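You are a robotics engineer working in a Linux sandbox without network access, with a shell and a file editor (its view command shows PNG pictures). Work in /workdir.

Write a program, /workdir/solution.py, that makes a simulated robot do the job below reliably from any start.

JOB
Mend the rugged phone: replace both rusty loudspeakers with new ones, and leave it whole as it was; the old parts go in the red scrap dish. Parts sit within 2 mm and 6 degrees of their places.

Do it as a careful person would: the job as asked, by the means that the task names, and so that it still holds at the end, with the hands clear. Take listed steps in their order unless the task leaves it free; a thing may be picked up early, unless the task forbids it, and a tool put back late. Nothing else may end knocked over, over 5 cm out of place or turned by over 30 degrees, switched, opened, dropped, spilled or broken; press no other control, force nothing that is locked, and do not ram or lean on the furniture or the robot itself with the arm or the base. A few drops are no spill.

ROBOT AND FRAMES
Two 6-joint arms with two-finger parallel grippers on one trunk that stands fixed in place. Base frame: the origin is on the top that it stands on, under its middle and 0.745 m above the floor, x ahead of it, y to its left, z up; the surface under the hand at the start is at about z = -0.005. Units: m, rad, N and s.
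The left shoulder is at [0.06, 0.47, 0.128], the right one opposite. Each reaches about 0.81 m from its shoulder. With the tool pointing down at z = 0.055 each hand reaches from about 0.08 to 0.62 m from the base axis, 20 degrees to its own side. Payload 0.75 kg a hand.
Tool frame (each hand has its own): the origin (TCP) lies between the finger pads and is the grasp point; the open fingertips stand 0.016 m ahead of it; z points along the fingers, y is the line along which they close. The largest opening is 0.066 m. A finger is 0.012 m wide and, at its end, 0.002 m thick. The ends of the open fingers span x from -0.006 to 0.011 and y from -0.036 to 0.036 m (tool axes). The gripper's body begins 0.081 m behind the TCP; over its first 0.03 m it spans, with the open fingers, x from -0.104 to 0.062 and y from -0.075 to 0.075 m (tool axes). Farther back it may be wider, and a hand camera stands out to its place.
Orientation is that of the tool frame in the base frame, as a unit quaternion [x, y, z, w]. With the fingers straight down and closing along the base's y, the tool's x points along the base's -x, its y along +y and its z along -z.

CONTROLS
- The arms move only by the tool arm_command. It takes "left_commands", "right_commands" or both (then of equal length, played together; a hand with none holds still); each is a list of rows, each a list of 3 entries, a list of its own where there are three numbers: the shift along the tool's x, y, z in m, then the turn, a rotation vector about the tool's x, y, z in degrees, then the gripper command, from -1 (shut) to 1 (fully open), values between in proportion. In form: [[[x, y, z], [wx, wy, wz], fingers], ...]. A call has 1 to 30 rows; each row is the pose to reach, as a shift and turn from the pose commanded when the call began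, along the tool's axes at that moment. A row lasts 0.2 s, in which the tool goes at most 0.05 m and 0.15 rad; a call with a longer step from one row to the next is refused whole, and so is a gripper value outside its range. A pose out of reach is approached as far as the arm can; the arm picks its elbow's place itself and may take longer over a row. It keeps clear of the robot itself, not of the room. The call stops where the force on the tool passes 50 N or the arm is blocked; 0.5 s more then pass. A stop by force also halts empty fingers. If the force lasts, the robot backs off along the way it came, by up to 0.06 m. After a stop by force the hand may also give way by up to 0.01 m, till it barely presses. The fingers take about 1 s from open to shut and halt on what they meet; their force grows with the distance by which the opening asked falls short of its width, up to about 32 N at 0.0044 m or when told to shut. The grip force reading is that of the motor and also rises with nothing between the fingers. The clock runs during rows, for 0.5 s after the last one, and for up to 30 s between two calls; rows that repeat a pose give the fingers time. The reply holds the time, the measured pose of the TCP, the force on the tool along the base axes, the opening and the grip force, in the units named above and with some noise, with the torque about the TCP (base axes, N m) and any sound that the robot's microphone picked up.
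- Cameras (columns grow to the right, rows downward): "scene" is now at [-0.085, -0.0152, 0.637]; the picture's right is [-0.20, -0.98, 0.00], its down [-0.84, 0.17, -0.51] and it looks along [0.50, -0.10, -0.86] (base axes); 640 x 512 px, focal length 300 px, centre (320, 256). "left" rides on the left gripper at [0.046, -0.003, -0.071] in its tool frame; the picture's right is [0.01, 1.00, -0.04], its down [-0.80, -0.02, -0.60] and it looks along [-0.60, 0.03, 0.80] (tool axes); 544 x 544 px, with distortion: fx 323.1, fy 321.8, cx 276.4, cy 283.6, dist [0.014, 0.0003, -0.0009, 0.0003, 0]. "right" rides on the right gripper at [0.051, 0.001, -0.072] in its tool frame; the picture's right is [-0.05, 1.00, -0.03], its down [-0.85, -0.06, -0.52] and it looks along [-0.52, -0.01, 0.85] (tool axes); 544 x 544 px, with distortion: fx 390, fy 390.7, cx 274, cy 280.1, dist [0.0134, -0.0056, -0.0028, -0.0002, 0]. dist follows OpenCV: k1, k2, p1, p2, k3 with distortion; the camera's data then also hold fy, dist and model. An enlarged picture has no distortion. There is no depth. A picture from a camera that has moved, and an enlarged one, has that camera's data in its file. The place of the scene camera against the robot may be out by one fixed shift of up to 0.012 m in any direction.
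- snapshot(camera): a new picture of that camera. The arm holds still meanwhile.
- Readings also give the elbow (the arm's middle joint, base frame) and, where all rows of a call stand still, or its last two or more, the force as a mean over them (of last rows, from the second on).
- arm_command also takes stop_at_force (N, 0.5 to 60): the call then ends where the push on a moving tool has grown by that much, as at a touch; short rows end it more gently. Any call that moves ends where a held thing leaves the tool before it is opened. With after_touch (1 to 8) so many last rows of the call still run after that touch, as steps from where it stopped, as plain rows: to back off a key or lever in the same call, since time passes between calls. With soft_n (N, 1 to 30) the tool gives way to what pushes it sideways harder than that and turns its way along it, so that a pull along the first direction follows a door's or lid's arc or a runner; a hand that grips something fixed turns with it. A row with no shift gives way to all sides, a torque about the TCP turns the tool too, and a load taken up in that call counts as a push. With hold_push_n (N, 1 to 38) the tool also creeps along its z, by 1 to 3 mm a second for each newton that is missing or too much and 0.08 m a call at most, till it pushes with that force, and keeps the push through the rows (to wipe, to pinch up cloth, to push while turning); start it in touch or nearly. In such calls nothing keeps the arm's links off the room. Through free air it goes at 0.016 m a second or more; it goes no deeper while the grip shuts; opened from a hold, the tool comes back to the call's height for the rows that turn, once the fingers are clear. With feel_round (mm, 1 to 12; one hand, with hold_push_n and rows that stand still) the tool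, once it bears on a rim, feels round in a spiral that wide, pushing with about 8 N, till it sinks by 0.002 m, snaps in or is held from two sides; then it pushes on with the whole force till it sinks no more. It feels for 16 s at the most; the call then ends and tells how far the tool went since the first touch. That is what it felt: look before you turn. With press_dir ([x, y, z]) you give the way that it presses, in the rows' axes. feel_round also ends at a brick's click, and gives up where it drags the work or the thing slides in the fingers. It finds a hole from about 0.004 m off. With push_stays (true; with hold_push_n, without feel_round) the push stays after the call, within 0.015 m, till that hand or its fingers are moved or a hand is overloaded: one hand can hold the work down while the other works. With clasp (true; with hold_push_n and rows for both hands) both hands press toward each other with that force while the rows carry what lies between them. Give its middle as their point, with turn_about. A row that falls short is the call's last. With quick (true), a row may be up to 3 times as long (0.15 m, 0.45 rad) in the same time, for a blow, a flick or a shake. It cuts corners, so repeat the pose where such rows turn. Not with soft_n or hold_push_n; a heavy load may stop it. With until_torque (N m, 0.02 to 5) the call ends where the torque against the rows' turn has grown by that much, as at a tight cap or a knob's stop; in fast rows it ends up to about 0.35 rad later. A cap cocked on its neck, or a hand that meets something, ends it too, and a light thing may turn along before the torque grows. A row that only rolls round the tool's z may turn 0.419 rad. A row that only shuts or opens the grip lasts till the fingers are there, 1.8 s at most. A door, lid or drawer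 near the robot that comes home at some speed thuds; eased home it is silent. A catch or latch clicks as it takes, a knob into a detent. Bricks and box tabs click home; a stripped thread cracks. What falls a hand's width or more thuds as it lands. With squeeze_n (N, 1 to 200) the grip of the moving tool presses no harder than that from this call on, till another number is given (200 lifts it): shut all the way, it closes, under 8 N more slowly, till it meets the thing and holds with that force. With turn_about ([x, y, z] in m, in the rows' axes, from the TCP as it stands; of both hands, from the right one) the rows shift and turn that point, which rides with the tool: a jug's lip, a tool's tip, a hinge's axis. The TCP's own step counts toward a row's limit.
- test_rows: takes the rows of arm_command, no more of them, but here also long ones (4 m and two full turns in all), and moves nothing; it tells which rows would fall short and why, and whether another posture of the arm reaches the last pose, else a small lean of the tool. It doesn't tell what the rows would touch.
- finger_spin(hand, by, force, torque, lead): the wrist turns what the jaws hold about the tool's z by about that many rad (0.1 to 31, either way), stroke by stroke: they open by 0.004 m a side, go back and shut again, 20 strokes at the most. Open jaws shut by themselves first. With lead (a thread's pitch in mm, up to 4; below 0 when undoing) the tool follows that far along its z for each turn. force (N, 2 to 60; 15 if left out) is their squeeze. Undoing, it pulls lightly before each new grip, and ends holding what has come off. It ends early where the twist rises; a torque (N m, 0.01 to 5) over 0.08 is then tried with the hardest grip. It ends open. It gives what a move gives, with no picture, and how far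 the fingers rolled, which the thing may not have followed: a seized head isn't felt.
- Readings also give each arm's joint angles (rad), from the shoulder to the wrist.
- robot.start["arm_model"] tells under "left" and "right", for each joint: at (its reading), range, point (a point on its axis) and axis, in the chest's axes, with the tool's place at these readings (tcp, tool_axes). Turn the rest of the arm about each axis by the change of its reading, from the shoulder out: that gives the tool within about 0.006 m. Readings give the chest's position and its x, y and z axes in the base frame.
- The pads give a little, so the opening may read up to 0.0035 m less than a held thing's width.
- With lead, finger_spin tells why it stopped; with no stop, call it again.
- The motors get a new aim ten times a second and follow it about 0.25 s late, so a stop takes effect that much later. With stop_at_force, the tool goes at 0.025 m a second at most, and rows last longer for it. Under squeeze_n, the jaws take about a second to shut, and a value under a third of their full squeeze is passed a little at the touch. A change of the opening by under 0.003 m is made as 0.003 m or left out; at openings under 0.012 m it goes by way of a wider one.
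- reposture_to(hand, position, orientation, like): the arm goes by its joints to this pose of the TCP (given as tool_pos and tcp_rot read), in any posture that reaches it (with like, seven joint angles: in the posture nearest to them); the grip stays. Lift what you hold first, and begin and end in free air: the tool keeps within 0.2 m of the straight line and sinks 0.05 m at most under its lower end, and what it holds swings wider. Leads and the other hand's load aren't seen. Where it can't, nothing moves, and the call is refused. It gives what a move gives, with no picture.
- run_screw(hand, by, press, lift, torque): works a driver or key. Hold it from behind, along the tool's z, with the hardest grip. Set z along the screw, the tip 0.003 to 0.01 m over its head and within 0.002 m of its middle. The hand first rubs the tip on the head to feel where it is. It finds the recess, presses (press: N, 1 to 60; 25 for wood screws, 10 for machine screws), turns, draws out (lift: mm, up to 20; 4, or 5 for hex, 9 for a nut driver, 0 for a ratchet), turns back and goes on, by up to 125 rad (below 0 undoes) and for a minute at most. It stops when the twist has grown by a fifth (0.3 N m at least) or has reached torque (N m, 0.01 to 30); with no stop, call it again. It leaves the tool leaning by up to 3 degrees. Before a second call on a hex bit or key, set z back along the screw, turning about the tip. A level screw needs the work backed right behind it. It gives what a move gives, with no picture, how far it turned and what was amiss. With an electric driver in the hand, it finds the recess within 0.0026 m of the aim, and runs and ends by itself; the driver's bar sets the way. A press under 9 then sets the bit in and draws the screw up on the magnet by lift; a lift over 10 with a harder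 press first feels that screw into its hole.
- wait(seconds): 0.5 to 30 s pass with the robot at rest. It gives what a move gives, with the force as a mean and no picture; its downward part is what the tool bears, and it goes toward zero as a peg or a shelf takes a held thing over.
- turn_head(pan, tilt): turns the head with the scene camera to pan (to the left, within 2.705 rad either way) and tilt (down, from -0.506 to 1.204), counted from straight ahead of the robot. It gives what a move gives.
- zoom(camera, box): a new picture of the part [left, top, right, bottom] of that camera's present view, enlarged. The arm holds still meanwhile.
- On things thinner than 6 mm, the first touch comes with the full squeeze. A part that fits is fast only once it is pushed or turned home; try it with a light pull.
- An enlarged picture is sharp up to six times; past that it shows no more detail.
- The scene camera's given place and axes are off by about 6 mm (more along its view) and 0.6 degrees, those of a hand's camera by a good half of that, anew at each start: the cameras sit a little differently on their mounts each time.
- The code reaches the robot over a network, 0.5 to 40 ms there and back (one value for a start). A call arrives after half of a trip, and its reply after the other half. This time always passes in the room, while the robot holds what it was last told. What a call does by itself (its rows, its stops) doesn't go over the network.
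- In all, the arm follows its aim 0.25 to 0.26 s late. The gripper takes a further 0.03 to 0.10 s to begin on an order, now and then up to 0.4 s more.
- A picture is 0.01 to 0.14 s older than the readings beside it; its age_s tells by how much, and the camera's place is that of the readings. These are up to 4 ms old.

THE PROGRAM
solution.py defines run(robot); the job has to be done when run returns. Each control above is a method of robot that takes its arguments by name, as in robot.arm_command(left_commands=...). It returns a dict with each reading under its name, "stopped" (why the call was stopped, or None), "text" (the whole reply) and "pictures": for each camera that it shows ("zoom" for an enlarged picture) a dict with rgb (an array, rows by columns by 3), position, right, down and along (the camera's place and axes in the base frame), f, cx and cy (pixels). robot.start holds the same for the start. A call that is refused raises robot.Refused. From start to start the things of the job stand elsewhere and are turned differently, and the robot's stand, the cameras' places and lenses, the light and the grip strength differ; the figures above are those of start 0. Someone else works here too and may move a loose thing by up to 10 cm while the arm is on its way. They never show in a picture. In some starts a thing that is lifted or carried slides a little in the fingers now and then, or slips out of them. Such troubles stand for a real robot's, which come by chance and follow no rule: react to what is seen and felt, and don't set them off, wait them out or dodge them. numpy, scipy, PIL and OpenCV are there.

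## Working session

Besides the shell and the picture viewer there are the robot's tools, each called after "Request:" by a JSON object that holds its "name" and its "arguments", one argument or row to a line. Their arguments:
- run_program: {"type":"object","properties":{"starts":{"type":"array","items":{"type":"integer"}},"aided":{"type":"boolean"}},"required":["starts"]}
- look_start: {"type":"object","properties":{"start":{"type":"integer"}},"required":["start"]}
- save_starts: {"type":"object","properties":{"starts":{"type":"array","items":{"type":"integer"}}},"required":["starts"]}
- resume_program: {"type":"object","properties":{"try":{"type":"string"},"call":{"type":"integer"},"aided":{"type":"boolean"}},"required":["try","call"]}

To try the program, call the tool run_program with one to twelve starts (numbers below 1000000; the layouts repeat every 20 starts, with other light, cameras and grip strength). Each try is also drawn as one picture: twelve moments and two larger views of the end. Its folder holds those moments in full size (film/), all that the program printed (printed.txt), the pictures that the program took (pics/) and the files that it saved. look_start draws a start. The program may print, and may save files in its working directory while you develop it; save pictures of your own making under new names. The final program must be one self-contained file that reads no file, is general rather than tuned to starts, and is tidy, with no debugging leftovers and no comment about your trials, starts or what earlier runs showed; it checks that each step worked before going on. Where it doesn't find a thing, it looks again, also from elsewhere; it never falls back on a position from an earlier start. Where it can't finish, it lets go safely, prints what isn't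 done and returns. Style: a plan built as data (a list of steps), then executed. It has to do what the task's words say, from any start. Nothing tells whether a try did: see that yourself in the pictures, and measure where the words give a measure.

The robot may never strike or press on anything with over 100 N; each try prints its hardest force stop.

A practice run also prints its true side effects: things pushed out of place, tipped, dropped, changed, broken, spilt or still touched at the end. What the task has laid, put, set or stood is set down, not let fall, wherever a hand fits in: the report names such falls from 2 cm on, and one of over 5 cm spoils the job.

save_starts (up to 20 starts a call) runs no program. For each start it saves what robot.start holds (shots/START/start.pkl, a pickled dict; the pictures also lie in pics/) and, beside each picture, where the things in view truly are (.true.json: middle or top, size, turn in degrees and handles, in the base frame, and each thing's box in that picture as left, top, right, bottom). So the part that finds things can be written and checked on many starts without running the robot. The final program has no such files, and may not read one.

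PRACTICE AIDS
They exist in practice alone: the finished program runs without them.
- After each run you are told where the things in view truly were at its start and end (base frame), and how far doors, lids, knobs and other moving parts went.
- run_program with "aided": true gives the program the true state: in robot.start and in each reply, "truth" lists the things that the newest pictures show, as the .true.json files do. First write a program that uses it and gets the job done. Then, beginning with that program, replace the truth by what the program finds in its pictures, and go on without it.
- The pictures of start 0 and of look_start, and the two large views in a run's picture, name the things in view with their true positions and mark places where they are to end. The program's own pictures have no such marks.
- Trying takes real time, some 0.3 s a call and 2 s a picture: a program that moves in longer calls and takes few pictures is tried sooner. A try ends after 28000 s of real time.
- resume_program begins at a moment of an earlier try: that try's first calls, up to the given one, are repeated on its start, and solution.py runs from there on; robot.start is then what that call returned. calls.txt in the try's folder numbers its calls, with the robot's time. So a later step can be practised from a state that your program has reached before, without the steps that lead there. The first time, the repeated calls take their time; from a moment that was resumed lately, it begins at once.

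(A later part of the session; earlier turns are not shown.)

```bash
cd /workdir && ls && wc -l src/* && cat build.sh && cat src/a_head.py src/b_vision.py
```

```text
build.sh
dev
lint.py
lm.py
mont.py
mv.py
ov.py
pics
plot.py
runs
shots
solution.py
src
start0
tmp
tr
   77 src/a_head.py
  208 src/b_vision.py
   46 src/c_shapes.py
   26 src/d_things.py
  350 src/e_arm.py
   65 src/f_scene.py
  378 src/g_job.py
 1150 total
#!/bin/bash
cd /workdir; cat src/[a-y]_*.py > solution.py
if [ "$1" = dev ]; then cat dev/tail.py >> solution.py; echo "MAX_SETBACKS=${2:-99}" >> solution.py
 if [ -n "$3" ] && [ "$3" != - ]; then echo "RESUME=('$3',$4)" >> solution.py; fi
 if [ -n "$5" ]; then cat $5 >> solution.py; fi
fi
python3 lint.py solution.py
"""Replace both rusty loudspeakers of the rugged phone.

The scene camera finds the things; the hand cameras then measure each thing
against the fingertips, because the arms' own readings are off by millimetres.
A part that no single arm can carry all the way is laid down where the other
arm can take it.  Poses are 4x4 matrices in metres; the shapes, and places on
them, are given in millimetres at nominal size, and their angles in degrees.
"""
from collections import namedtuple
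from itertools import product

import cv2
import numpy as np
from scipy.spatial.transform import Rotation


class Setback(Exception):
    """Something was not as expected; the step may be tried again."""


# ------------------------------------------------------------------ geometry

MM = 1e-3
UP = np.array([0.0, 0.0, 1.0])


def pose(rotation=np.eye(3), position=(0, 0, 0)):
    matrix = np.eye(4)
    matrix[:3, :3], matrix[:3, 3] = rotation, position
    return matrix


def inverse(T):
    return pose(T[:3, :3].T, -T[:3, :3].T @ T[:3, 3])


def apply(T, points):
    return np.asarray(points, float) @ T[:3, :3].T + T[:3, 3]


def turn(vector):
    return cv2.Rodrigues(np.asarray(vector, float))[0]


def turn_vector(rotation):
    return Rotation.from_matrix(rotation).as_rotvec()


def nudge(x=0, y=0, z=0, about_x=0, about_y=0, about_z=0):
    """The pose for a shift in millimetres and a rotation vector in degrees."""
    return pose(turn(np.radians([about_x, about_y, about_z])), np.array([x, y, z]) * MM)


def difference(A, B):
    """The nudge that leads from pose A to pose B."""
    D = inverse(A) @ B
    return np.r_[D[:3, 3] / MM, np.degrees(turn_vector(D[:3, :3]))]


def raised(T, millimetres):
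    return nudge(z=millimetres) @ T


def levelled(T):
    return pose(turn(UP * np.arctan2(T[1, 0], T[0, 0])), T[:3, 3])


def distance(A, B):
    """The level distance between two poses."""
    return np.linalg.norm(A[:2, 3] - B[:2, 3])


def stance(heading=0, lean=0, roll=0):
    """Fingers down, closing across the heading, the wrist leaning back from it."""
    return nudge(about_z=heading) @ nudge(about_y=180 - lean) @ nudge(about_z=roll)


# -------------------------------------------------------------------- vision
# An edge is a row of a point, its tangent, its outward direction and a key:
# the mix of red, green and blue that is greater inside the edge than outside.

DARK, LIGHT = (-1, -1, -1), (1, 1, 1)
RED, GREEN, BLUE, YELLOW = (2, -1, -1), (-1, 2, 0), (-1, 0, 1), (1, 1, -2)
WARM, BROWN, NOT_RED = (1, 0, -1), (0, 1, -1), (-1, 0, 0)


def straight(start, end, outward, key, count):
    """Edges spread along a straight line, short of its ends."""
    start, along = np.array(start, float), np.subtract(end, start)
    points = start + (np.arange(count)[:, None] + 0.8) / (count + 0.6) * along
    return np.c_[points, np.tile(np.r_[along / np.linalg.norm(along), outward, key], (count, 1))]


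class View:
    """A picture with its camera; poses given to it are in the camera's frame."""

    def __init__(self, picture):
        self.image = cv2.GaussianBlur(np.asarray(picture["rgb"], np.float32), (0, 0), 0.7)
        axes = np.column_stack([picture["right"], picture["down"], picture["along"]])
        self.pose = pose(turn(turn_vector(axes)), picture["position"])
        self.focal = np.array([picture["f"], picture.get("fy", picture["f"])])
        self.centre = np.array([picture["cx"], picture["cy"]]) - 0.5
        self.distortion = picture.get("dist", np.zeros(5))
        self.clear = np.zeros(self.image.shape[:2], np.uint8)
        self.clear[4:-4, 4:-4] = 1

    def project(self, points):
        depth = np.maximum(points[..., 2], MM)
        x, y = points[..., 0] / depth, points[..., 1] / depth
        k1, k2, p1, p2, k3 = self.distortion
        r2 = np.minimum(x * x + y * y, 2.5)
        gain = 1 + r2 * (k1 + r2 * (k2 + r2 * k3))
        bent = [x * gain + 2 * p1 * x * y + p2 * (r2 + 2 * x * x),
                y * gain + 2 * p2 * x * y + p1 * (r2 + 2 * y * y)]
        return np.stack(bent, -1) * self.focal + self.centre

    def sample(self, pixels):
        return cv2.remap(self.image, pixels.astype(np.float32), None, cv2.INTER_LINEAR,
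                         borderMode=cv2.BORDER_REPLICATE)

    def shows(self, pixels):
        index = np.clip(pixels + 0.5, 0, np.array(self.clear.shape[::-1]) - 1).astype(int)
        return self.clear[index[..., 1], index[..., 0]] > 0

    def hide(self, corners):
        """Leave out the part of the picture that a convex body covers."""
        hull = cv2.convexHull(np.round(self.project(corners)).astype(np.int32))
        cv2.fillConvexPoly(self.clear, hull, 0)
        cv2.polylines(self.clear, [hull], True, 0, 7)

    def plan(self, T, half, cell):
        """The plane z = 0 of T as seen from above, and where the picture shows it."""
        x, y = np.meshgrid(*(np.arange(-n, n + 1) * cell for n in half))
        pixels = self.project(apply(T, np.stack([x, y, 0 * x], -1)))
        return self.sample(pixels), self.shows(pixels)

    def trace(self, T, edges, reach):
        """For each edge: its pixel, its normal, how far off it is found, and its contrast."""
        pixels, ahead, outside = (self.project(apply(T, edges[:, :3] + 1e-4 * step))
                                  for step in (0, edges[:, 3:6], edges[:, 6:9]))
        along = (ahead - pixels) / (np.linalg.norm(ahead - pixels, axis=1)[:, None] + 1e-12)
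        normal = along[:, ::-1] * [1, -1]
        normal *= np.where((normal * (outside - pixels)).sum(1) < 0, -1, 1)[:, None]
        steps = np.arange(-reach - 2, reach + 2.1, 0.5)
        probe = pixels[:, None] + steps[:, None] * normal[:, None]
        colours = sum(self.sample(probe + side * along[:, None]) for side in (-1.2, 0, 1.2)) / 3
        keys = edges[:, 9:] / np.linalg.norm(edges[:, 9:], axis=1)[:, None]
        profile = (colours * keys[:, None]).sum(-1)
        fall, steps = profile[:, :-4] - profile[:, 4:], steps[3:-3]
        before, middle, after = fall[:, :-2], fall[:, 1:-1], fall[:, 2:]
        peaks = np.where((middle >= before) & (middle > after), middle, 0)
        best = np.arange(len(edges)), (peaks * np.exp(-0.5 * (steps / reach) ** 2)).argmax(1)
        bend = np.minimum(before[best] - 2 * middle[best] + after[best], -1e-6)
        offset = steps[best[1]] + np.clip(0.25 * (before[best] - after[best]) / bend, -0.5, 0.5)
        return pixels, normal, offset, peaks[best] * self.shows(pixels)

    def fit(self, guess, edges_at, doubt, reaches=(9, 6, 4, 3, 2, 2)):
        """Refine a pose on the edges in the picture; also give the share of them that agree.

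        The doubt tells how far the guess may be off, as a nudge.
        """
        T, trust = guess, 1 / np.square(doubt)
        for reach in reaches:
            edges = edges_at(T, reach < 3)
            pixels, normal, offset, contrast = self.trace(T, edges, reach)
            slopes = np.array([((self.project(apply(T @ nudge(*step), edges[:, :3])) - pixels)
                                * normal).sum(1) / 0.01 for step in 0.01 * np.eye(6)]).T
            change, drift, found = np.zeros(6), difference(guess, T), contrast > 4
            for width in np.geomspace(reach, max(reach / 6, 0.4), 8):
                weighted = slopes.T * found / (1 + ((slopes @ change - offset) / width) ** 2)
                change = np.linalg.solve(weighted @ slopes + np.diag(trust),
                                         weighted @ offset - trust * drift)
            T = T @ nudge(*change)
        edges = edges_at(T, False)
        pixels, _, offset, contrast = self.trace(T, edges, 2)
        agree = (contrast > 4) & (np.abs(offset) < 1.2)
        return T, agree.sum() / max(self.shows(pixels).sum(), min(len(edges) / 2, 28))

    def spot(self, guess, shape, scale, span, headings, count=1):
        """Match a shape's likeness round a guess; give its poses at the best places."""
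        cell, matches = shape.cell * scale * MM, []
        for heading in headings:
            T = guess @ nudge(about_z=heading)
            likeness = shape.likeness(inverse(T)[:3, 3] / (scale * MM))
            room = int(span / cell)
            half = np.array(likeness.shape[1::-1]) // 2 + room
            plan, shown = self.plan(T @ nudge(z=shape.height * scale), half, cell)
            if not shown.any():
                continue
            plan[~shown] = plan[shown].mean(0)
            scores = cv2.matchTemplate(cv2.GaussianBlur(plan, (0, 0), 0.8), likeness,
                                       cv2.TM_CCOEFF_NORMED)
            for _ in range(count):
                _, score, _, place = cv2.minMaxLoc(scores)
                matches.append((score, T @ nudge(*np.subtract(place, room) * cell / MM)))
                cv2.circle(scores, place, int(shape.half[0] / shape.cell), -1, -1)
        best = []
        for score, T in sorted(matches, key=lambda match: -match[0]):
            if score > 0.2 and all(np.hypot(*difference(T, other)[:2]) > shape.half[0] for other in best):
                best.append(T)
        return best[:count]


class Face(namedtuple("Face", "x y z length width radius colour key wall chamfer near fine wraps",
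                      defaults=(None, 0, 0, "foot", False, False))):
    """A level rectangle with round corners; with a wall it is the top of a block.

    near: which edge stands out on a wall that faces the camera ("foot", "crease" or None).
    fine: it repeats closely, so it only serves to sharpen a fit.
    wraps: it goes on round the corner at its +x side, and has no edge there.
    """

    def rim(self):
        """The edges all round the face, in millimetres."""
        centre, inner = np.array(self[:3], float), np.array([self.length, self.width, 0]) / 2
        inner[:2] -= self.radius
        key, edges = self.key or DARK, []
        for out in np.array([(1, 0, 0), (0, 1, 0), (-1, 0, 0), (0, -1, 0)][self.wraps:]):
            along = np.cross(UP, out)
            middle, half = centre + out * (inner + self.radius), along * inner
            count = max(1, int(np.linalg.norm(half) ** 0.7))
            edges.append(straight(middle - half, middle + half, out, key, count))
            for angle in np.radians([20, 70] if self.radius > 2 else []):
                ray = out * np.cos(angle) + along * np.sin(angle)
                edges.append([np.r_[centre + (out + along) * inner + self.radius * ray,
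                                    np.cross(UP, ray), ray, key]])
        return np.vstack(edges)

    def corners(self):
        return np.array([(self.x + i * self.length / 2, self.y + j * self.width / 2, self.z - drop)
                         for i, j, drop in product((-1, 1), (-1, 1), (0, self.wall))])

    def covers(self, points, eye):
        """Which of the points this block hides from the eye."""
        hidden = np.zeros(len(points), bool)
        for z in (self.z, self.z - self.wall / 2):
            share = (z - points[:, 2:]) / (eye[2] - points[:, 2:])
            crossing = np.abs((points + share * (eye - points))[:, :2] - (self.x, self.y))
            hidden |= ((crossing < (self.length / 2 + 0.5, self.width / 2 + 0.5)).all(1)
                       & (points[:, 2] < z - 0.5))
        return hidden


class Shape:
    """A thing as faces from the bottom up, with its origin in the middle of its foot."""

    def __init__(self, faces, size, cell, margin=3):
        self.faces, self.rims = faces, [face.rim() for face in faces]
        self.cell, self.margin = cell, margin  # of its likeness, in millimetres and in cells
        self.half, self.height = np.array(size[:2]) / 2, size[2]
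        self.block = Face(0, 0, size[2], size[0], size[1], 0, None, wall=size[2]).corners()

    def edges(self, T, scale, fine):
        """The edges that show when the thing stands at T before the camera, in metres."""
        eye, parts = inverse(T)[:3, 3] / (scale * MM), []
        for face, rim in zip(self.faces, self.rims):
            if face.key is None or (face.fine and not fine):
                continue
            profile = ((face.chamfer, 0), (0, face.chamfer), (0, face.wall))
            points = np.array([rim[:, :3] - inset * rim[:, 6:9] - drop * UP for inset, drop in profile])
            sight = np.arctan2(((points - eye) * rim[:, 6:9]).sum(-1), eye[2] - points[..., 2])
            facing = sight.argmax(0) == 2
            crease = facing & (sight[2] - sight[1] > 0.015) & (face.near == "crease")
            shown = ~facing | crease | (face.near == "foot")
            points = np.where(crease[:, None], points[:2].mean(0), points[sight.argmax(0), range(len(rim))])
            for block in self.faces:
                if block.wall and block is not face:
                    shown &= ~block.covers(points, eye)
            keys = np.where(crease[:, None], LIGHT, face.key)
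            parts.append(np.c_[points * scale * MM, rim[:, 3:9], keys][shown])
        return np.vstack(parts)

    def likeness(self, eye):
        """A small painting of the thing, as the eye sees it in the plane of its top."""
        half, fine = (self.half / self.cell - 0.5).astype(int) + self.margin, 4
        canvas = np.full((*(2 * half[::-1] + 1) * fine, 3), (100, 115, 135), np.uint8)
        for face in self.faces:
            rays = face.corners() - eye
            flat = eye[:2] + rays[:, :2] * (self.height - eye[2]) / rays[:, 2:]
            cells = ((flat / self.cell + half + 0.5) * fine).astype(np.int32)
            cv2.fillConvexPoly(canvas, cv2.convexHull(cells), face.colour)
        small = cv2.resize(canvas, None, fx=1 / fine, fy=1 / fine, interpolation=cv2.INTER_AREA)
        return cv2.GaussianBlur(small.astype(np.float32), (0, 0), 0.9)
```

```bash
cd /workdir && cat src/c_shapes.py src/d_things.py
```

```text
# -------------------------------------------------------------------- shapes

BLACK, STEEL, SILVER, ORANGE = (45, 45, 48), (125, 125, 130), (160, 160, 165), (205, 105, 35)
SEAT_Z, JAW_X, JAW_Z = 24.5, 71, 23  # on the phone, from the middle of its holder's foot


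def cover_faces(z):
    bars = [Face(-53.2 + 4 * k, 0, z + 12.1, 1.8, 32.2, 0, (150, 75, 25), NOT_RED, fine=True)
            for k in range(6)]
    return [Face(0, 0, z + 12.1, 128.1, 57.9, 7.3, ORANGE, WARM, 12.4, 1.6),
            Face(50.1, 13, z + 12.1, 17.1, 17.1, 4.3, BLACK, NOT_RED)] + bars


def speaker_faces(body, body_key, grille, grille_key, pad, pad_key, slot_key):
    slots = [Face(-3, y, 8.2, 7.5, 1, 0, BLACK, slot_key, fine=True) for y in range(-10, 11, 2)]
    pads = [Face(7.2, y, 8.05, 5.7, 7.1, 0, pad, pad_key, wraps=True) for y in (-6, 6)]
    return [Face(0, 0, 8, 19.9, 29.9, 2.5, body, body_key, 7.5, 0.25, near=None),
            Face(-3, 0, 8.2, 10, 24.1, 0, grille, grille_key)] + pads + slots


HOLDER = [Face(0, 0, 12, 176, 84.1, 6.2, STEEL, WARM, 12.5, 1, near="crease"),
          Face(-70.7, 0, JAW_Z, 14, 39.4, 0, (45, 85, 165), BLUE, 11.3, near="crease"),
          Face(70.7, 0, JAW_Z, 14, 39.4, 0, (45, 85, 165), BLUE, 11.3, near="crease"),
          Face(83, 0, 26, 9, 16, 0, SILVER, None, 14)]
BODY = Face(0, 0, 24.8, 128, 58, 7.2, BLACK, DARK, 7.9, 0.8)
INSIDE = [Face(0, 0, SEAT_Z, 120, 50, 3.5, (110, 110, 112)),
          Face(46.9, 0, 25.1, 22.4, 44.6, 0, (40, 90, 55), (-2, 2, -1)),
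          Face(40, 2.5, 28.7, 5.9, 30.9, 0, SILVER, LIGHT),
          Face(51, -5, 28.5, 9.9, 13.9, 0, SILVER, LIGHT),
          Face(50, 13, 31, 12, 12, 0, BLACK, None, 5),
          Face(-47, 0, 32.5, 20, 30, 0, (95, 80, 70), None, 8),
          Face(21, 0, 32.5, 20, 30, 0, (95, 80, 70), None, 8),
          Face(-13, 0, 31.85, 38, 38, 2, SILVER, None, 7.5),
          Face(-13, 15, 31.85, 38.4, 3.8, 0, (220, 175, 30), YELLOW),
          Face(-13, -3, 31.85, 29.9, 21.9, 0, (65, 65, 68), DARK)]

SHUT_PHONE = Shape(HOLDER + [BODY._replace(key=None)] + cover_faces(SEAT_Z), (176, 84, 36.6), 2.5)
OPEN_PHONE = Shape(HOLDER + [BODY] + INSIDE, (176, 84, 30), 2.0)
COVER = Shape(cover_faces(0), (128, 57.9, 12.1), 2.5)
NEW = Shape(speaker_faces(BLACK, DARK, (190, 190, 195), LIGHT, (200, 160, 70), YELLOW, DARK),
            (20, 30, 8), 1.3)
RUSTY = Shape(speaker_faces((130, 72, 40), BROWN, (140, 78, 48), None, (100, 190, 150), GREEN, NOT_RED),
              (20, 30, 8), 1.3, margin=0)
DISH = Shape([Face(0, 0, 15, 96, 96, 9.5, (165, 50, 50), RED, 15)], (96, 96, 15), 2.5)


class Thing:
    """What is known of one thing of the job."""

    def __init__(self, name, shape):
        self.name, self.shape, self.scale = name, shape, 1.0
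        self.pose = None  # as last measured, by whichever camera
        self.seen = None  # as the scene camera last saw it
        self.level = 0.0  # its foot over the mat, in millimetres

    def place(self, x=0, y=0, z=0, heading=0):
        """A place on the thing, in its own frame."""
        return nudge(*np.array([x, y, z]) * self.scale, about_z=heading)

    def measure(self, view, guess, span, headings=(-8, -4, 0, 4, 8), doubt=(10, 10, 10, 3, 3, 10)):
        """Its best pose in a view within span (mm) of a guess, and the share of agreeing edges."""
        guess = inverse(view.pose) @ guess
        starts = [guess]
        for shift in (0, -0.01, 0.01) if span else ():
            position = guess[:3, 3] * (1 + shift / np.linalg.norm(guess[:3, 3]))
            starts += view.spot(pose(guess[:3, :3], position), self.shape, self.scale, span * MM, headings)
        fits = [view.fit(start, lambda T, fine: self.shape.edges(T, self.scale, fine), doubt, reaches)
                for start in starts for reaches in ((14, 10, 7, 5, 3, 2, 2), (5, 4, 3, 2, 2))]
        T, agreement = max(fits, key=lambda fit: fit[1])
        return view.pose @ T, agreement
```

```bash
cd /workdir && cat src/e_arm.py
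```

```text
# ---------------------------------------------------------------------- arms

TIP = nudge(4, 0, 16)  # the middle between the fingertips, in the tool's frame
WRIST = (0, 0, -0.216)  # the wrist's centre, from the fingertips
ARM_LENGTH, OPEN = 0.606, 0.066
SAG = np.array([0, 45, 18, 20, 45, 0]) * 1e-3  # rad per metre of level lever
STICKING = np.array([6.5, 0, 7.3, 2.5, 2, 3.7]) * 1e-3  # rad
STICKING_LOADED = np.array([0, 25, 0, 0, 0, 0]) * 1e-3  # rad per metre of level lever
STIFFNESS = np.array([43, 265, 227, 78, 37, 10.4])  # N m per rad
FINGER = np.array([(5, 0, 0), (-5, 0, 0), (5, 1.5, 0), (17, 28.6, -60), (-25.5, 5.5, -60),
                   (-25.5, 40, -60)]) * MM  # its corners, from its tip


def open_finger_edges():
    y, edges = OPEN / 2 / MM, []
    for k in (-1, 1):
        edges += [straight((5.02, k * y, 0), (-5.02, k * y, 0), (0, -k, 0), DARK, 10),
                  straight((-5.02, k * y, 0), (-11.18, k * (y + 1.64), -18), (0, -k, 0), DARK, 10),
                  straight((5.02, k * (y + 1.47), 0), (8.6, k * (y + 9.59), -18), (1, 0, 0), DARK, 10)]
    return np.vstack(edges) * np.r_[[MM] * 3, [1] * 9]


class Link:
    """Passes calls to the robot; keeps the newest readings and what was heard."""

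    def __init__(self, robot):
        self.robot, self.readings, self.heard = robot, robot.start, ""

    def call(self, control, **arguments):
        try:
            reply = getattr(self.robot, control)(**arguments)
        except self.robot.Refused as refusal:
            raise Setback(f"{control} was refused: {refusal}")
        if "left_tool_pos" in reply:
            self.readings = reply
        self.heard += "".join(line for line in reply["text"].splitlines() if line.startswith("heard"))
        return reply


class Chain:
    """The kinematics of one arm, up to its fingertips."""

    def __init__(self, model, chest):
        self.used = np.linalg.norm(model["axis"], axis=1) > 0.5
        self.zero, self.limits, axes, points = (np.array(model[key], float)[self.used]
                                                for key in ("at", "range", "axis", "point"))
        self.axes, self.points = axes / np.linalg.norm(axes, axis=1)[:, None], points + chest
        self.end = pose(turn(turn_vector(np.transpose(model["tool_axes"]))),
                        np.add(model["tcp"], chest)) @ TIP
        self.shoulder = np.r_[self.points[0, :2], self.points[1, 2]]

    def forward(self, joints):
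        """The pose of the fingertips and its Jacobian."""
        T, axes, points = np.eye(4), [], []
        for axis, point, angle in zip(self.axes, self.points, joints - self.zero):
            axes.append(T[:3, :3] @ axis)
            points.append(apply(T, point))
            rotation = turn(axis * angle)
            T = T @ pose(rotation, point - rotation @ point)
        T = T @ self.end
        return T, np.hstack([np.cross(axes, T[:3, 3] - points), axes]).T

    def solve(self, goal, joints):
        for _ in range(40):
            T, jacobian = self.forward(joints)
            error = np.r_[goal[:3, 3] - T[:3, 3], turn_vector(goal[:3, :3] @ T[:3, :3].T)]
            if np.abs(error).max() < 1e-6:
                break
            step = np.linalg.solve(jacobian.T @ jacobian + 1e-6 * np.eye(6), jacobian.T @ error)
            joints = joints + step / max(1, np.abs(step).max() / 0.4)
        return joints

    def slack(self, joints):
        """How far each joint sags below its command, and how far it trails it by friction."""
        levers = self.forward(joints)[1][2]
        return SAG * levers, STICKING + STICKING_LOADED * np.abs(levers)

    def order(self, joints, direction=0):
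        """The command that takes the joints to these angles when they turn this way."""
        sag, sticking = self.slack(joints)
        return joints + sag + sticking * np.clip(direction, -1, 1)

    def twist(self, T):
        """How far the hand is turned out of the arm's plane, in rad."""
        out = apply(T, WRIST) - self.shoulder
        return np.angle(complex(*out[:2]) / complex(*-T[:2, 0]))

    def posture(self, T):
        """The joints for a pose, with the elbow up and the wrist not wound round."""
        out = apply(T, WRIST) - self.shoulder
        start = apply(self.end, WRIST) - self.shoulder
        swing = np.angle(complex(*out[:2]) / complex(*start[:2])) * self.axes[0, 2]
        joints = np.array([self.zero[0] + swing, 0.2, 1.6, 0, 1.3, 0])
        now, jacobian = self.forward(joints)
        joints[5] = (self.twist(now) - self.twist(T)) * np.sign(jacobian[5, 5])
        joints = self.solve(T, joints)
        if (np.abs(difference(self.forward(joints)[0], T)).max() > 1
                or (joints < self.limits[:, 0]).any() or (joints > self.limits[:, 1]).any()):
            raise Setback("a pose is out of reach")
        return joints

    def strain(self, T):
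        """How awkward it is to work at a pose and just above it."""
        out = apply(T, WRIST) - self.shoulder
        stretch, twist = np.linalg.norm(out + 0.04 * UP), abs(np.degrees(self.twist(T)))
        if not 0.2 < stretch < 0.58 or twist > 158:
            return np.inf
        level = np.hypot(*out[:2])
        slope = np.arctan2(out[2], level) - np.arccos(np.linalg.norm(out) / ARM_LENGTH)
        bend = T[:3, 2] @ np.r_[np.sin(slope) * out[:2] / level, -np.cos(slope)]
        if bend < 0.4:  # a nearly straight wrist cannot be steered
            return np.inf
        return (twist / 110) ** 4 + (max(0, stretch - 0.545) / 0.02) ** 2


class Arm:
    """One arm with its hand and camera.  Its poses are those of the fingertips, as read."""

    def __init__(self, link, side):
        self.link, self.side = link, side
        self.chain = Chain(link.readings["arm_model"][side], link.readings["chest position"])
        self.home = nudge(240, np.sign(self.chain.shoulder[1]) * 400, 110) @ stance()
        self.aim = self.chain.forward(self.chain.order(self.joints()))[0]  # the commanded pose
        self.opening = OPEN
        self.mount = None  # the fingertips in the camera's frame
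        self.load, self.hold = None, None  # the held thing, and the fingertips in its frame
        self.mat, self.slant = 0.01, np.eye(3)  # the mat's height and tilt as this arm reads them

    def read(self, name):
        return np.array(self.link.readings[f"{self.side}_{name}"])

    def joints(self):
        """The joint angles, sharpened by the finer reading of the tool's position."""
        joints = self.read("joint angles")[self.chain.used]
        T, jacobian = self.chain.forward(joints)
        return joints + np.linalg.pinv(jacobian[:3]) @ (self.read("tool_pos") - apply(T, -TIP[:3, 3]))

    def tip(self):
        return self.chain.forward(self.joints())[0]

    def command(self, rows):
        reply = self.link.call("arm_command", **{f"{self.side}_commands": [
            [list(row[:3] * MM), list(row[3:]), 2 * self.opening / OPEN - 1] for row in rows]})
        self.aim = self.aim @ inverse(TIP) @ nudge(*rows[-1]) @ TIP
        if reply["stopped"]:
            self.aim = self.tip()
            raise Setback(reply["stopped"])

    def send(self, path):
        """Command the poses of a list of joint angles."""
        poses, last = [], self.aim
        for T in (self.chain.forward(joints)[0] for joints in path):
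            step = difference(last, T)
            parts = 1 + int(max(np.linalg.norm(step[:3]) / 42, np.linalg.norm(step[3:]) / 7.5))
            poses += [last @ nudge(*step * (k + 1) / parts) for k in range(parts)]
            last = T
        grain = np.r_[[0.1] * 3, [np.degrees(1e-3)] * 3]
        for first in range(0, len(poses), 22):
            self.command([np.round(difference(self.aim @ inverse(TIP), T @ inverse(TIP)) / grain) * grain
                          for T in poses[first:first + 22]])

    def learn(self, before):
        """Judge the commanded pose anew from where a free move has ended; give the correction."""
        joints = self.joints()
        command, (sag, sticking) = self.chain.solve(self.aim, joints), self.chain.slack(joints)
        ahead, moved = command - joints - sag, joints - before
        friction = np.where(np.abs(moved) > 1e-3, np.sign(moved) * sticking,
                            np.clip(ahead, -0.8 * sticking, 0.8 * sticking))
        aim = self.chain.forward(command - np.repeat([0.5, 0.25], 3) * (ahead - friction))[0]
        correction, self.aim = aim @ inverse(self.aim), aim
        return correction

    def move(self, goal, step=30):
        """Take the fingertips along a straight line, step millimetres a row."""
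        start, first, last = self.tip(), self.joints(), self.chain.posture(goal)
        count = 1 + int(max(np.linalg.norm(difference(start, goal)[:3]) / step,
                            np.abs(last - first).max() / 0.11))
        way = [first]
        for share in np.arange(1, count + 1) / count:
            joints = first + share * (last - first)
            for _ in range(5):
                T, jacobian = self.chain.forward(joints)
                joints[:3] += np.linalg.solve(jacobian[:3, :3], (start + share * (goal - start) - T)[:3, 3])
            way.append(joints)
        path = [self.chain.order(joints, change / 3e-3 * count)
                for joints, change in zip(way[1:], np.diff(way, axis=0))]
        self.send(path + path[-1:])
        self.learn(first if np.abs(last - first).max() < 0.2 else way[-2])

    def settle(self, goal, within, height):
        """Creep up to a pose, to within so many millimetres across and in height.

        The wrist, which sticks least, makes the small corrections.
        """
        learnt = np.eye(4)
        for _ in range(12):
            joints = self.joints()
            T, jacobian = self.chain.forward(joints)
            shift, rotation = (goal - T)[:3, 3], turn_vector(goal[:3, :3] @ T[:3, :3].T)
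            shift[2] *= abs(shift[2]) > height * MM
            coarse = shift[2] or np.linalg.norm(shift) > 3 * MM or np.hypot(*rotation[:2]) > 0.025
            if not coarse and np.linalg.norm(shift) < within * MM and abs(rotation[2]) < 0.012:
                return True
            change = np.linalg.solve(jacobian, np.r_[shift, rotation]) * bool(coarse)
            change[:3] *= np.abs(change[:3]) > (2e-3, 6e-4, 1.5e-3)
            wanted = np.r_[shift, rotation] - jacobian[:, :3] @ change[:3]
            change[3:] = np.linalg.solve(jacobian[[0, 1, 5], 3:], wanted[[0, 1, 5]])
            self.send([self.chain.order(joints + 0.8 * change, change / np.repeat([1e-4, 2e-3], 3))])
            learnt = self.learn(joints) @ learnt
        self.aim = inverse(learnt) @ self.aim
        return False

    def lower(self, depth, step=2.0):
        """Go down in small steps until the hand or its load bears on something."""
        start, joints = self.tip(), self.joints()
        heights = [start[2, 3]]
        for drop in np.arange(step, depth, step):
            goal = self.chain.solve(raised(start, -drop), joints)
            self.send([self.chain.order(goal, (goal - joints) / 5e-4)])
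            joints, force = goal, self.read("ft_force")[2]
            heights.append(self.tip()[2, 3])
            stalled = len(heights) > 3 and heights[-3] - heights[-1] < step * MM
            if force > 16 or (stalled and force > 6):
                return
        raise Setback("nothing was felt under the hand")

    def strained(self, joints, force):
        """The command that makes the hand, held at these joints, exert a force."""
        jacobian = self.chain.forward(joints)[1]
        change = np.linalg.solve(jacobian, np.r_[force, 0, 0, 0])
        return self.chain.order(joints, change / 0.2) + jacobian[:3].T @ force / STIFFNESS

    def press(self, newtons, until=None):
        """Press down ever harder, up to a force or until a sound is heard."""
        joints = self.joints()
        for force in np.arange(6, newtons + 15, 4):
            if self.read("ft_force")[2] > newtons or (until and until in self.link.heard):
                break
            self.send([self.strained(joints, -force * UP)] * 2)

    def relax(self):
        self.send([self.chain.order(self.joints())] * 2)

    def fingers(self, opening):
        if opening != self.opening:
            self.opening = opening
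            self.command([np.zeros(6)])

    def holds(self):
        return self.load is not None and self.read("width") > 0.006

    def release(self, opening=OPEN):
        self.relax()
        self.load = None
        self.fingers(opening)

    def rise(self, millimetres, step=6):
        self.move(raised(self.tip(), millimetres), step)

    def travel(self, goal, height=70):
        """Go to a pose, crossing at least so many millimetres over the mat."""
        missing = lambda T: max(0, height + (self.mat - T[2, 3]) / MM)
        for _ in range(3):
            if missing(self.tip()) > 3:
                self.rise(missing(self.tip()), 15)
        self.move(raised(goal, missing(goal)))
        if missing(goal) > 3:
            self.move(goal, 15)

    def park(self):
        if distance(self.tip(), self.home) > 0.02:
            self.travel(self.home)

    def snapshot(self):
        return View(self.link.call("snapshot", camera=self.side)["pictures"][self.side])

    def calibrate(self):
        """Find the open fingertips in the hand camera's picture; tell whether that worked."""
        view, edges = self.snapshot(), open_finger_edges()
        guess = inverse(view.pose) @ self.tip()
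        fits = [view.fit(guess @ nudge(*shift), lambda T, fine: edges, (30, 30, 30, 0.35, 0.35, 0.35),
                         (20, 14, 9, 5, 3, 2, 2)) for shift in product((-7, 0, 7), (-7, 0, 7), (-4, 4))]
        self.mount, agreement = max(fits, key=lambda fit: fit[1])
        return agreement > 0.85

    def look(self):
        """A view from the hand without its fingers and load; the load's seat is measured anew."""
        view, tip = self.snapshot(), self.tip()
        view.pose = tip @ inverse(self.mount)
        for side in (-1, 1):
            view.hide(apply(self.mount, (FINGER + (0, self.read("width") / 2, 0)) * (1, side, 1)))
        if self.load:
            T, agreement = self.load.measure(view, tip @ inverse(self.hold), 8, doubt=(8, 8, 8, 6, 6, 6))
            if agreement < 0.55:
                raise Setback(f"the {self.load.name} does not sit well in the hand")
            self.hold = inverse(T) @ tip
            view.hide(apply(inverse(view.pose) @ T, self.load.shape.block * self.load.scale * MM))
        return view

    def locate(self, thing, span=10, view=None, **options):
        """Measure a thing with the hand camera, in this arm's readings."""
        T, agreement = thing.measure(view or self.look(), thing.pose, span, **options)
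        if agreement < 0.6:
            raise Setback(f"the {thing.name} is not where it was")
        thing.pose, self.mat = T, T[2, 3] - thing.level * MM
        if T[2, 2] > 0.99:
            self.slant = T[:3, :3] @ levelled(T)[:3, :3].T

    def upright(self, T):
        """A level pose as this arm would read it."""
        return pose(self.slant @ levelled(T)[:3, :3], T[:3, 3])

    def hover(self, thing, hold, above=45, height=70):
        """Come over a place on a thing and measure the thing from there."""
        thing.pose = self.upright(thing.pose)
        thing.pose[2, 3] = self.mat + thing.level * MM
        self.travel(raised(thing.pose @ hold, above), height)
        self.locate(thing, 35, headings=range(-16, 17, 4))

    def align(self, thing, hold, within):
        """Bring the fingertips to a pose on a thing, by eye."""
        self.move(raised(thing.pose @ hold, 1), 6)
        for _ in range(4):
            if not self.settle(thing.pose @ hold, 0.7 * within, 0.6 * within):
                self.rise(3)
            self.locate(thing)
            error = np.abs(difference(thing.pose @ hold, self.tip()))
            if error[:3].max() < within and error[3:].max() < 3:
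                return
        raise Setback(f"the hand does not come to rest at the {thing.name}")

    def grasp(self, thing, hold):
        """Close the fingers on a thing at a pose in its frame."""
        width = 2 * thing.shape.half[1] * thing.scale * MM
        opening = min(OPEN, width + 0.010)
        self.fingers(OPEN)
        self.hover(thing, hold)
        self.fingers(opening)
        self.move(thing.pose @ raised(hold, 20), 15)
        self.locate(thing)
        self.align(thing, raised(hold, thing.shape.height), (opening - width) / MM / 4)
        self.align(thing, hold, 0.9)
        self.hold = inverse(thing.pose) @ self.tip()
        self.fingers(0)
        if not 0.9 < self.read("width") / width < 1.05:
            self.fingers(opening)
            raise Setback(f"the fingers missed the {thing.name}")
        self.load = thing
```

```bash
cd /workdir && cat src/g_job.py
```

```text
# ------------------------------------------------------------------- the job

class Job:
    """The steps of the repair.  Each looks first, and returns True once its aim is met."""

    def __init__(self, robot):
        self.link = Link(robot)
        self.arms = [Arm(self.link, side) for side in ("left", "right")]
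        self.scene = None
        self.phone, self.cover = Thing("phone", SHUT_PHONE), Thing("cover", COVER)
        self.dish = Thing("scrap dish", DISH)
        self.rusty = [Thing("rusty loudspeaker", RUSTY) for _ in range(2)]
        self.new = [Thing("new loudspeaker", NEW) for _ in range(2)]
        self.parts = [self.phone, self.cover, *self.rusty, *self.new]
        self.sized = False
        self.pressed = set()

    # Finding things

    def resize(self, scale):
        for part in self.parts:
            part.scale = scale

    def holder_of(self, thing):
        return next((arm for arm in self.arms if arm.load is thing), None)

    def survey(self, *things):
        """Clear the view and find those of the things that are not in a hand."""
        for arm in self.arms:
            arm.park()
        self.scene.refresh()
        for thing in things:
            if not self.holder_of(thing):
                self.find(thing)

    def find(self, thing):
        twins = [other for other in self.parts
                 if other.shape is thing.shape and other is not thing and other.seen is not None]
        for guess in self.scene.candidates(thing):
            T, agreement = self.scene.confirm(thing, guess, twins)
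            apart = all(distance(self.scene.ground(T, twin.level)[0], twin.seen) > 0.01 for twin in twins)
            if agreement > 0.6 and abs(T[2, 3]) < 0.09 and apart:
                self.note(thing, T)
                return
        raise Setback(f"the {thing.name} is nowhere to be seen")

    def note(self, thing, T):
        """Keep a pose from the scene camera, at the height of what the thing lies on."""
        if thing in (self.phone, self.dish):
            thing.seen, ratio = self.scene.ground(T, 0)
            if thing is self.dish:
                thing.scale *= ratio
            elif not self.sized:
                self.resize(thing.scale * ratio)
        else:
            for half, level in ((COVER.half, SEAT_Z), (OPEN_PHONE.half, 12), (np.inf, 2)):
                thing.level = level * thing.scale
                thing.seen = self.scene.ground(T, thing.level)[0]
                if (np.abs(difference(self.phone.seen, thing.seen)[:2]) < half * thing.scale).all():
                    break
        thing.pose = thing.seen.copy()

    def room(self, moving):
        return self.scene.room([thing for thing in self.parts + [self.dish]
                                if thing.seen is not None and thing is not moving])

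    def relay_places(self, thing):
        """Free poses, at one spot that both arms reach."""
        room = self.room(thing)

        def cost(T):
            reach = max(np.linalg.norm((T[:3, 3] - arm.chain.shoulder)[:2]) for arm in self.arms)
            return (max(0, 48 - room(T[:3, 3])) + max(0, reach - 0.53) * 400
                    + max(0, 0.19 - np.hypot(*T[:2, 3])) * 400 + distance(T, self.phone.seen) * 30)

        spot = min((nudge(x, y) for x, y in product(range(150, 360, 5), range(-90, 91, 5))), key=cost)
        return [spot @ nudge(about_z=heading) for heading in range(0, 360, 20)]

    def cover_place(self, arm):
        """A free pose for the held cover, on the arm's own side of the bench."""
        room, side = self.room(self.cover), np.sign(arm.chain.shoulder[1])
        spine = np.outer(np.linspace(-42, 42, 7), (MM, 0, 0)) * self.cover.scale

        def cost(T):
            return (max(0, 58 - room(apply(T, spine)).min()) + 3 * arm.chain.strain(T @ arm.hold)
                    + distance(T, self.phone.seen) * 30)

        places = (nudge(x, side * y, about_z=heading) for x, y, heading
                  in product(range(180, 331, 15), range(170, 441, 15), range(0, 360, 20)))
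        return min((T for T in places if room(T[:3, 3]) > 30), key=cost)

    # Carrying

    def grips(self, thing, start, goals, arms):
        """(strain, arm, hold, goal) for the easiest way to take a thing from a pose to a goal."""
        ways = []
        for arm in arms:
            holds = [thing.place(heading=heading) @ thing.place(*GRIPS[thing.shape]) @ stance(lean=lean)
                     for heading, lean in product((0, 180), (0, 8, 16, 24, 32))]
            for hold in [arm.hold] if start is None else holds:
                effort = 10 * (1 + hold[2, 2]) + (0 if start is None else arm.chain.strain(start @ hold))
                ways += [(effort + arm.chain.strain(goal @ hold), arm, hold, k)
                         for k, goal in enumerate(goals)]
        return min(ways, key=lambda way: way[0])

    def fetch(self, thing, target, places):
        """Get a thing into a hand that can take it to one of these places on the target.

        Gives that arm and place; or None, if the thing was only laid down on the way.
        """
        goals, carrier = [target.seen @ place for place in places], self.holder_of(thing)
        start, arms = (None, [carrier]) if carrier else (thing.seen, self.arms)
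        strain, arm, hold, index = self.grips(thing, start, goals, arms)
        stop = None
        for relay in self.relay_places(thing):
            first = self.grips(thing, start, [relay], arms)
            total = 2.5 + first[0] + self.grips(thing, relay, goals, self.arms)[0]
            if total < strain:
                strain, arm, hold, stop = total, first[1], first[2], relay
        if strain == np.inf:
            raise Setback(f"the {thing.name} or its place is out of reach")
        if not carrier:
            self.pick_up(arm, thing, hold)
        if stop is None:
            return arm, places[index]
        self.lay_down(arm, stop)
        return None

    def pick_up(self, arm, thing, hold):
        arm.grasp(thing, hold)
        self.pressed.discard(thing)
        arm.rise(12, 3)
        thing.seen = None
        if not arm.holds():
            raise Setback(f"the {thing.name} slipped out of the fingers")
        arm.look()

    def crossing(self, arm, goal):
        """How high the fingertips must be to carry their load to a pose."""
        way = np.linspace(arm.tip()[:3, 3], goal[:3, 3], 30)
        gaps = np.abs(apply(inverse(self.phone.seen), way)[:, :2]) / MM - OPEN_PHONE.half
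        over_phone = gaps.max(1).min() < 30 + 2 * arm.load.shape.half[0]
        return (52 if over_phone else 34) + (12 if arm.load is self.cover else 0)

    def lay_down(self, arm, place):
        """Carry the load to a free place on the bench and set it down."""
        place = arm.upright(place)
        place[2, 3] = arm.mat
        goal = raised(place @ arm.hold, 14)
        arm.travel(goal, self.crossing(arm, goal))
        self.set_down(arm)

    def set_down(self, arm):
        thing = arm.load
        arm.lower(45)
        thing.pose = arm.tip() @ inverse(arm.hold)
        arm.release(min(OPEN, arm.read("width") + 0.012))
        arm.rise(20)

    # Steps

    def get_ready(self):
        """Look at the bench, and find each hand's fingertips in its camera."""
        self.scene = Scene(self.link)
        for arm in self.arms:
            arm.fingers(OPEN)
            for heading in (0, -30, 30):
                arm.travel(arm.home @ nudge(about_z=heading))
                if arm.calibrate():
                    break
            else:
                raise Setback(f"the {arm.side} fingers are not clear in their camera")
        self.survey(self.phone, self.dish, *self.new)
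        return True

    def open_phone(self):
        """Pull the cover off and lay it aside."""
        phone = self.phone
        self.survey(phone)
        if phone.shape is OPEN_PHONE:
            self.find(self.cover)
            for speaker, seat in zip(self.rusty, SEATS):
                speaker.pose = speaker.seen = phone.seen @ phone.place(*seat)
            return True
        holds = [phone.place(heading=heading) @ phone.place(15, 0, 29.5) @ stance(lean=30)
                 for heading in (0, 180)]
        arm, hold = min(product(self.arms, holds), key=lambda way: way[0].chain.strain(phone.seen @ way[1])
                        + distance(way[0].home, phone.seen))
        self.link.heard = ""
        self.cover.pose, self.cover.level = phone.seen @ phone.place(z=SEAT_Z), SEAT_Z
        arm.grasp(self.cover, inverse(phone.place(z=SEAT_Z)) @ hold)
        self.resize((arm.read("width") + PAD_GIVE) / (2 * COVER.half[1] * MM))
        self.sized = True
        if not self.pull(arm, 5):
            helper = self.arms[arm is self.arms[0]]
            self.pin(helper, 180 if hold[0, 3] > 0 else 0)
            freed = self.pull(arm, 32)
            self.unpin(helper)
            if not freed:
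                arm.release()
                raise Setback("the cover does not come off")
        phone.shape = OPEN_PHONE
        arm.rise(20, 4)
        arm.look()
        self.lay_down(arm, self.cover_place(arm))
        return False

    def pull(self, arm, newtons):
        """Pull upward ever harder until the cover is heard to come free."""
        joints, height = arm.joints(), arm.tip()[2, 3]
        for force in np.arange(1, newtons + 1, 2):
            if "pop" in self.link.heard or arm.tip()[2, 3] > height + 0.006:
                break
            arm.send([arm.strained(joints, force * UP)] * 2)
        if "pop" not in self.link.heard:
            arm.send([arm.chain.order(joints)] * 2)
        return "pop" in self.link.heard

    def pin(self, arm, heading):
        """Hold the phone down by a jaw of its holder, leaning away from the other hand."""
        phone = self.phone
        hold = phone.place(heading=heading) @ phone.place(-JAW_X, 0, JAW_Z + 8) @ stance(0, 30, -45)
        arm.hover(phone, hold @ nudge(z=-30) @ nudge(20, 20), 25)
        arm.align(phone, hold, 2)
        arm.fingers(0)
        arm.lower(16)
        arm.press(26)

    def unpin(self, arm):
        arm.relax()
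        arm.rise(6)
        arm.move(arm.tip() @ nudge(20, 20, -70))
        arm.park()

    def in_dish(self, speaker):
        return (speaker.seen is not None
                and np.abs(difference(self.dish.seen, speaker.seen)[:2]).max() < 38 * self.dish.scale)

    def scrap(self, count):
        """Take a rusty loudspeaker to the dish, until so many lie in it."""
        dish = self.dish
        self.survey(self.phone, dish, *self.rusty)
        scrapped = [speaker for speaker in self.rusty if self.in_dish(speaker)]
        if len(scrapped) >= count:
            return True
        speaker = next(speaker for speaker in self.rusty if speaker not in scrapped)
        places = [dish.place(heading=heading) @ dish.place(x, 0, 3)
                  for heading, x in product(range(0, 360, 90), (-17, 17))]
        for other in scrapped:
            gaps = [distance(dish.seen @ place, other.seen) for place in places]
            places = [place for place, gap in zip(places, gaps) if gap > max(gaps) - MM]
        fetched = self.fetch(speaker, dish, places)
        if fetched:
            arm, place = fetched
            mat = arm.mat
            arm.hover(dish, place @ arm.hold, 32, self.crossing(arm, dish.seen))
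            goal = dish.pose @ place
            goal[2, 3] = mat + 0.016
            arm.move(goal @ arm.hold, 8)
            self.set_down(arm)
        return False

    def seat_error(self, thing, seat):
        return np.abs(difference(self.phone.pose @ seat, thing.pose))

    def fit_speaker(self, index):
        """Put a new loudspeaker in a seat, its contacts toward the battery, and press it home."""
        speaker, phone = self.new[index], self.phone
        self.survey(phone, *self.new[:index + 1])
        seat = phone.place(*SEATS[index])
        if speaker in self.pressed and (self.seat_error(speaker, seat)[[0, 1, 5]] < (2, 2, 5)).all():
            return True
        fetched = self.fetch(speaker, phone, [seat])
        if fetched:
            arm = fetched[0]
            arm.hover(phone, seat @ arm.hold, 24, 52)
            self.insert(arm, seat, 4.5)
            self.press_home(arm, speaker, seat, 18)
        return False

    def insert(self, arm, seat, above):
        """Lower the load into its seat from just over it, until it is seen to be down."""
        phone, thing = self.phone, arm.load
        over = lambda height: phone.pose @ raised(seat, height) @ arm.hold
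        arm.move(over(above + 7), 6)
        arm.locate(phone)
        for _ in range(6):
            arm.move(over(above), 3)
            for _ in range(4):
                arm.settle(over(above), 0.35, 0.8)
                arm.locate(phone)
                if np.abs(difference(over(above), arm.tip())[:2]).max() < 0.45:
                    break
            arm.lower(above + 14, 1.5)
            arm.locate(phone)
            thing.pose = arm.tip() @ inverse(arm.hold)
            if (self.seat_error(thing, seat) < (1.5, 1.5, 1.3, 3, 4, 4)).all():
                arm.release(min(OPEN, arm.read("width") + 0.010))
                return
            arm.relax()
            arm.rise(3)
        raise Setback(f"the {thing.name} does not go into its seat")

    def press_home(self, arm, thing, seat, newtons):
        """Press on a seated thing with the shut fingers, and see that it sits right."""
        phone, top = self.phone, thing.place(z=thing.shape.height + 5) @ pose(arm.hold[:3, :3])
        arm.rise(14)
        arm.fingers(OPEN)
        arm.align(phone, seat @ top, 2)
        arm.fingers(0)
        arm.lower(16)
        arm.press(newtons)
        arm.relax()
        arm.rise(12)
        arm.fingers(OPEN)
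        view = arm.look()
        arm.locate(phone, view=view)
        thing.pose, thing.level = phone.pose @ seat, seat[2, 3] / MM
        arm.locate(thing, view=view)
        if (self.seat_error(thing, seat) > (1.3, 1.3, 1, 3, 3, 4)).any():
            raise Setback(f"the {thing.name} does not sit right")
        self.pressed.add(thing)

    def close_phone(self):
        """Put the cover back and press it home."""
        phone, cover = self.phone, self.cover
        self.survey(phone, cover)
        seat = phone.place(z=SEAT_Z)
        if cover in self.pressed:
            return True
        fetched = self.fetch(cover, phone, [seat])
        if fetched:
            arm = fetched[0]
            arm.hover(phone, seat @ arm.hold, 28, 62)
            self.insert(arm, seat, 5)
            phone.shape = SHUT_PHONE
            self.press_home(arm, cover, seat, 36)
        return False

    def recover(self):
        """After a setback, take the strain off the arms and lift the hands clear."""
        for arm in self.arms:
            if distance(arm.tip(), arm.home) > 0.02:
                arm.relax()
                if arm.load and not arm.holds():
                    arm.load.pose, arm.load = arm.tip() @ inverse(arm.hold), None
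                arm.rise(10)


SEATS = ((-47, 0, SEAT_Z, 0), (21, 0, SEAT_Z, 180))
GRIPS = {RUSTY: (1.2, 0, 4.7), NEW: (1.2, 0, 4.2), COVER: (-35, 0, 4)}
PAD_GIVE = 0.001
TRIES = 7


def run(robot):
    job = Job(robot)
    plan = [
        ("find the phone, the dish and the new loudspeakers", job.get_ready),
        ("take the cover off", job.open_phone),
        ("put the first rusty loudspeaker in the dish", job.scrap, 1),
        ("put the second rusty loudspeaker in the dish", job.scrap, 2),
        ("fit the first new loudspeaker", job.fit_speaker, 0),
        ("fit the second new loudspeaker", job.fit_speaker, 1),
        ("put the cover back", job.close_phone),
    ]
    for number, (aim, step, *arguments) in enumerate(plan):
        for _ in range(TRIES):
            try:
                if step(*arguments):
                    break
            except Setback as setback:
                print(f"Trying again to {aim}: {setback}.")
                job.recover()
        else:
            print("Not done: " + "; ".join(entry[0] for entry in plan[number:]) + ".")
            return
    print("The phone is mended.")
```

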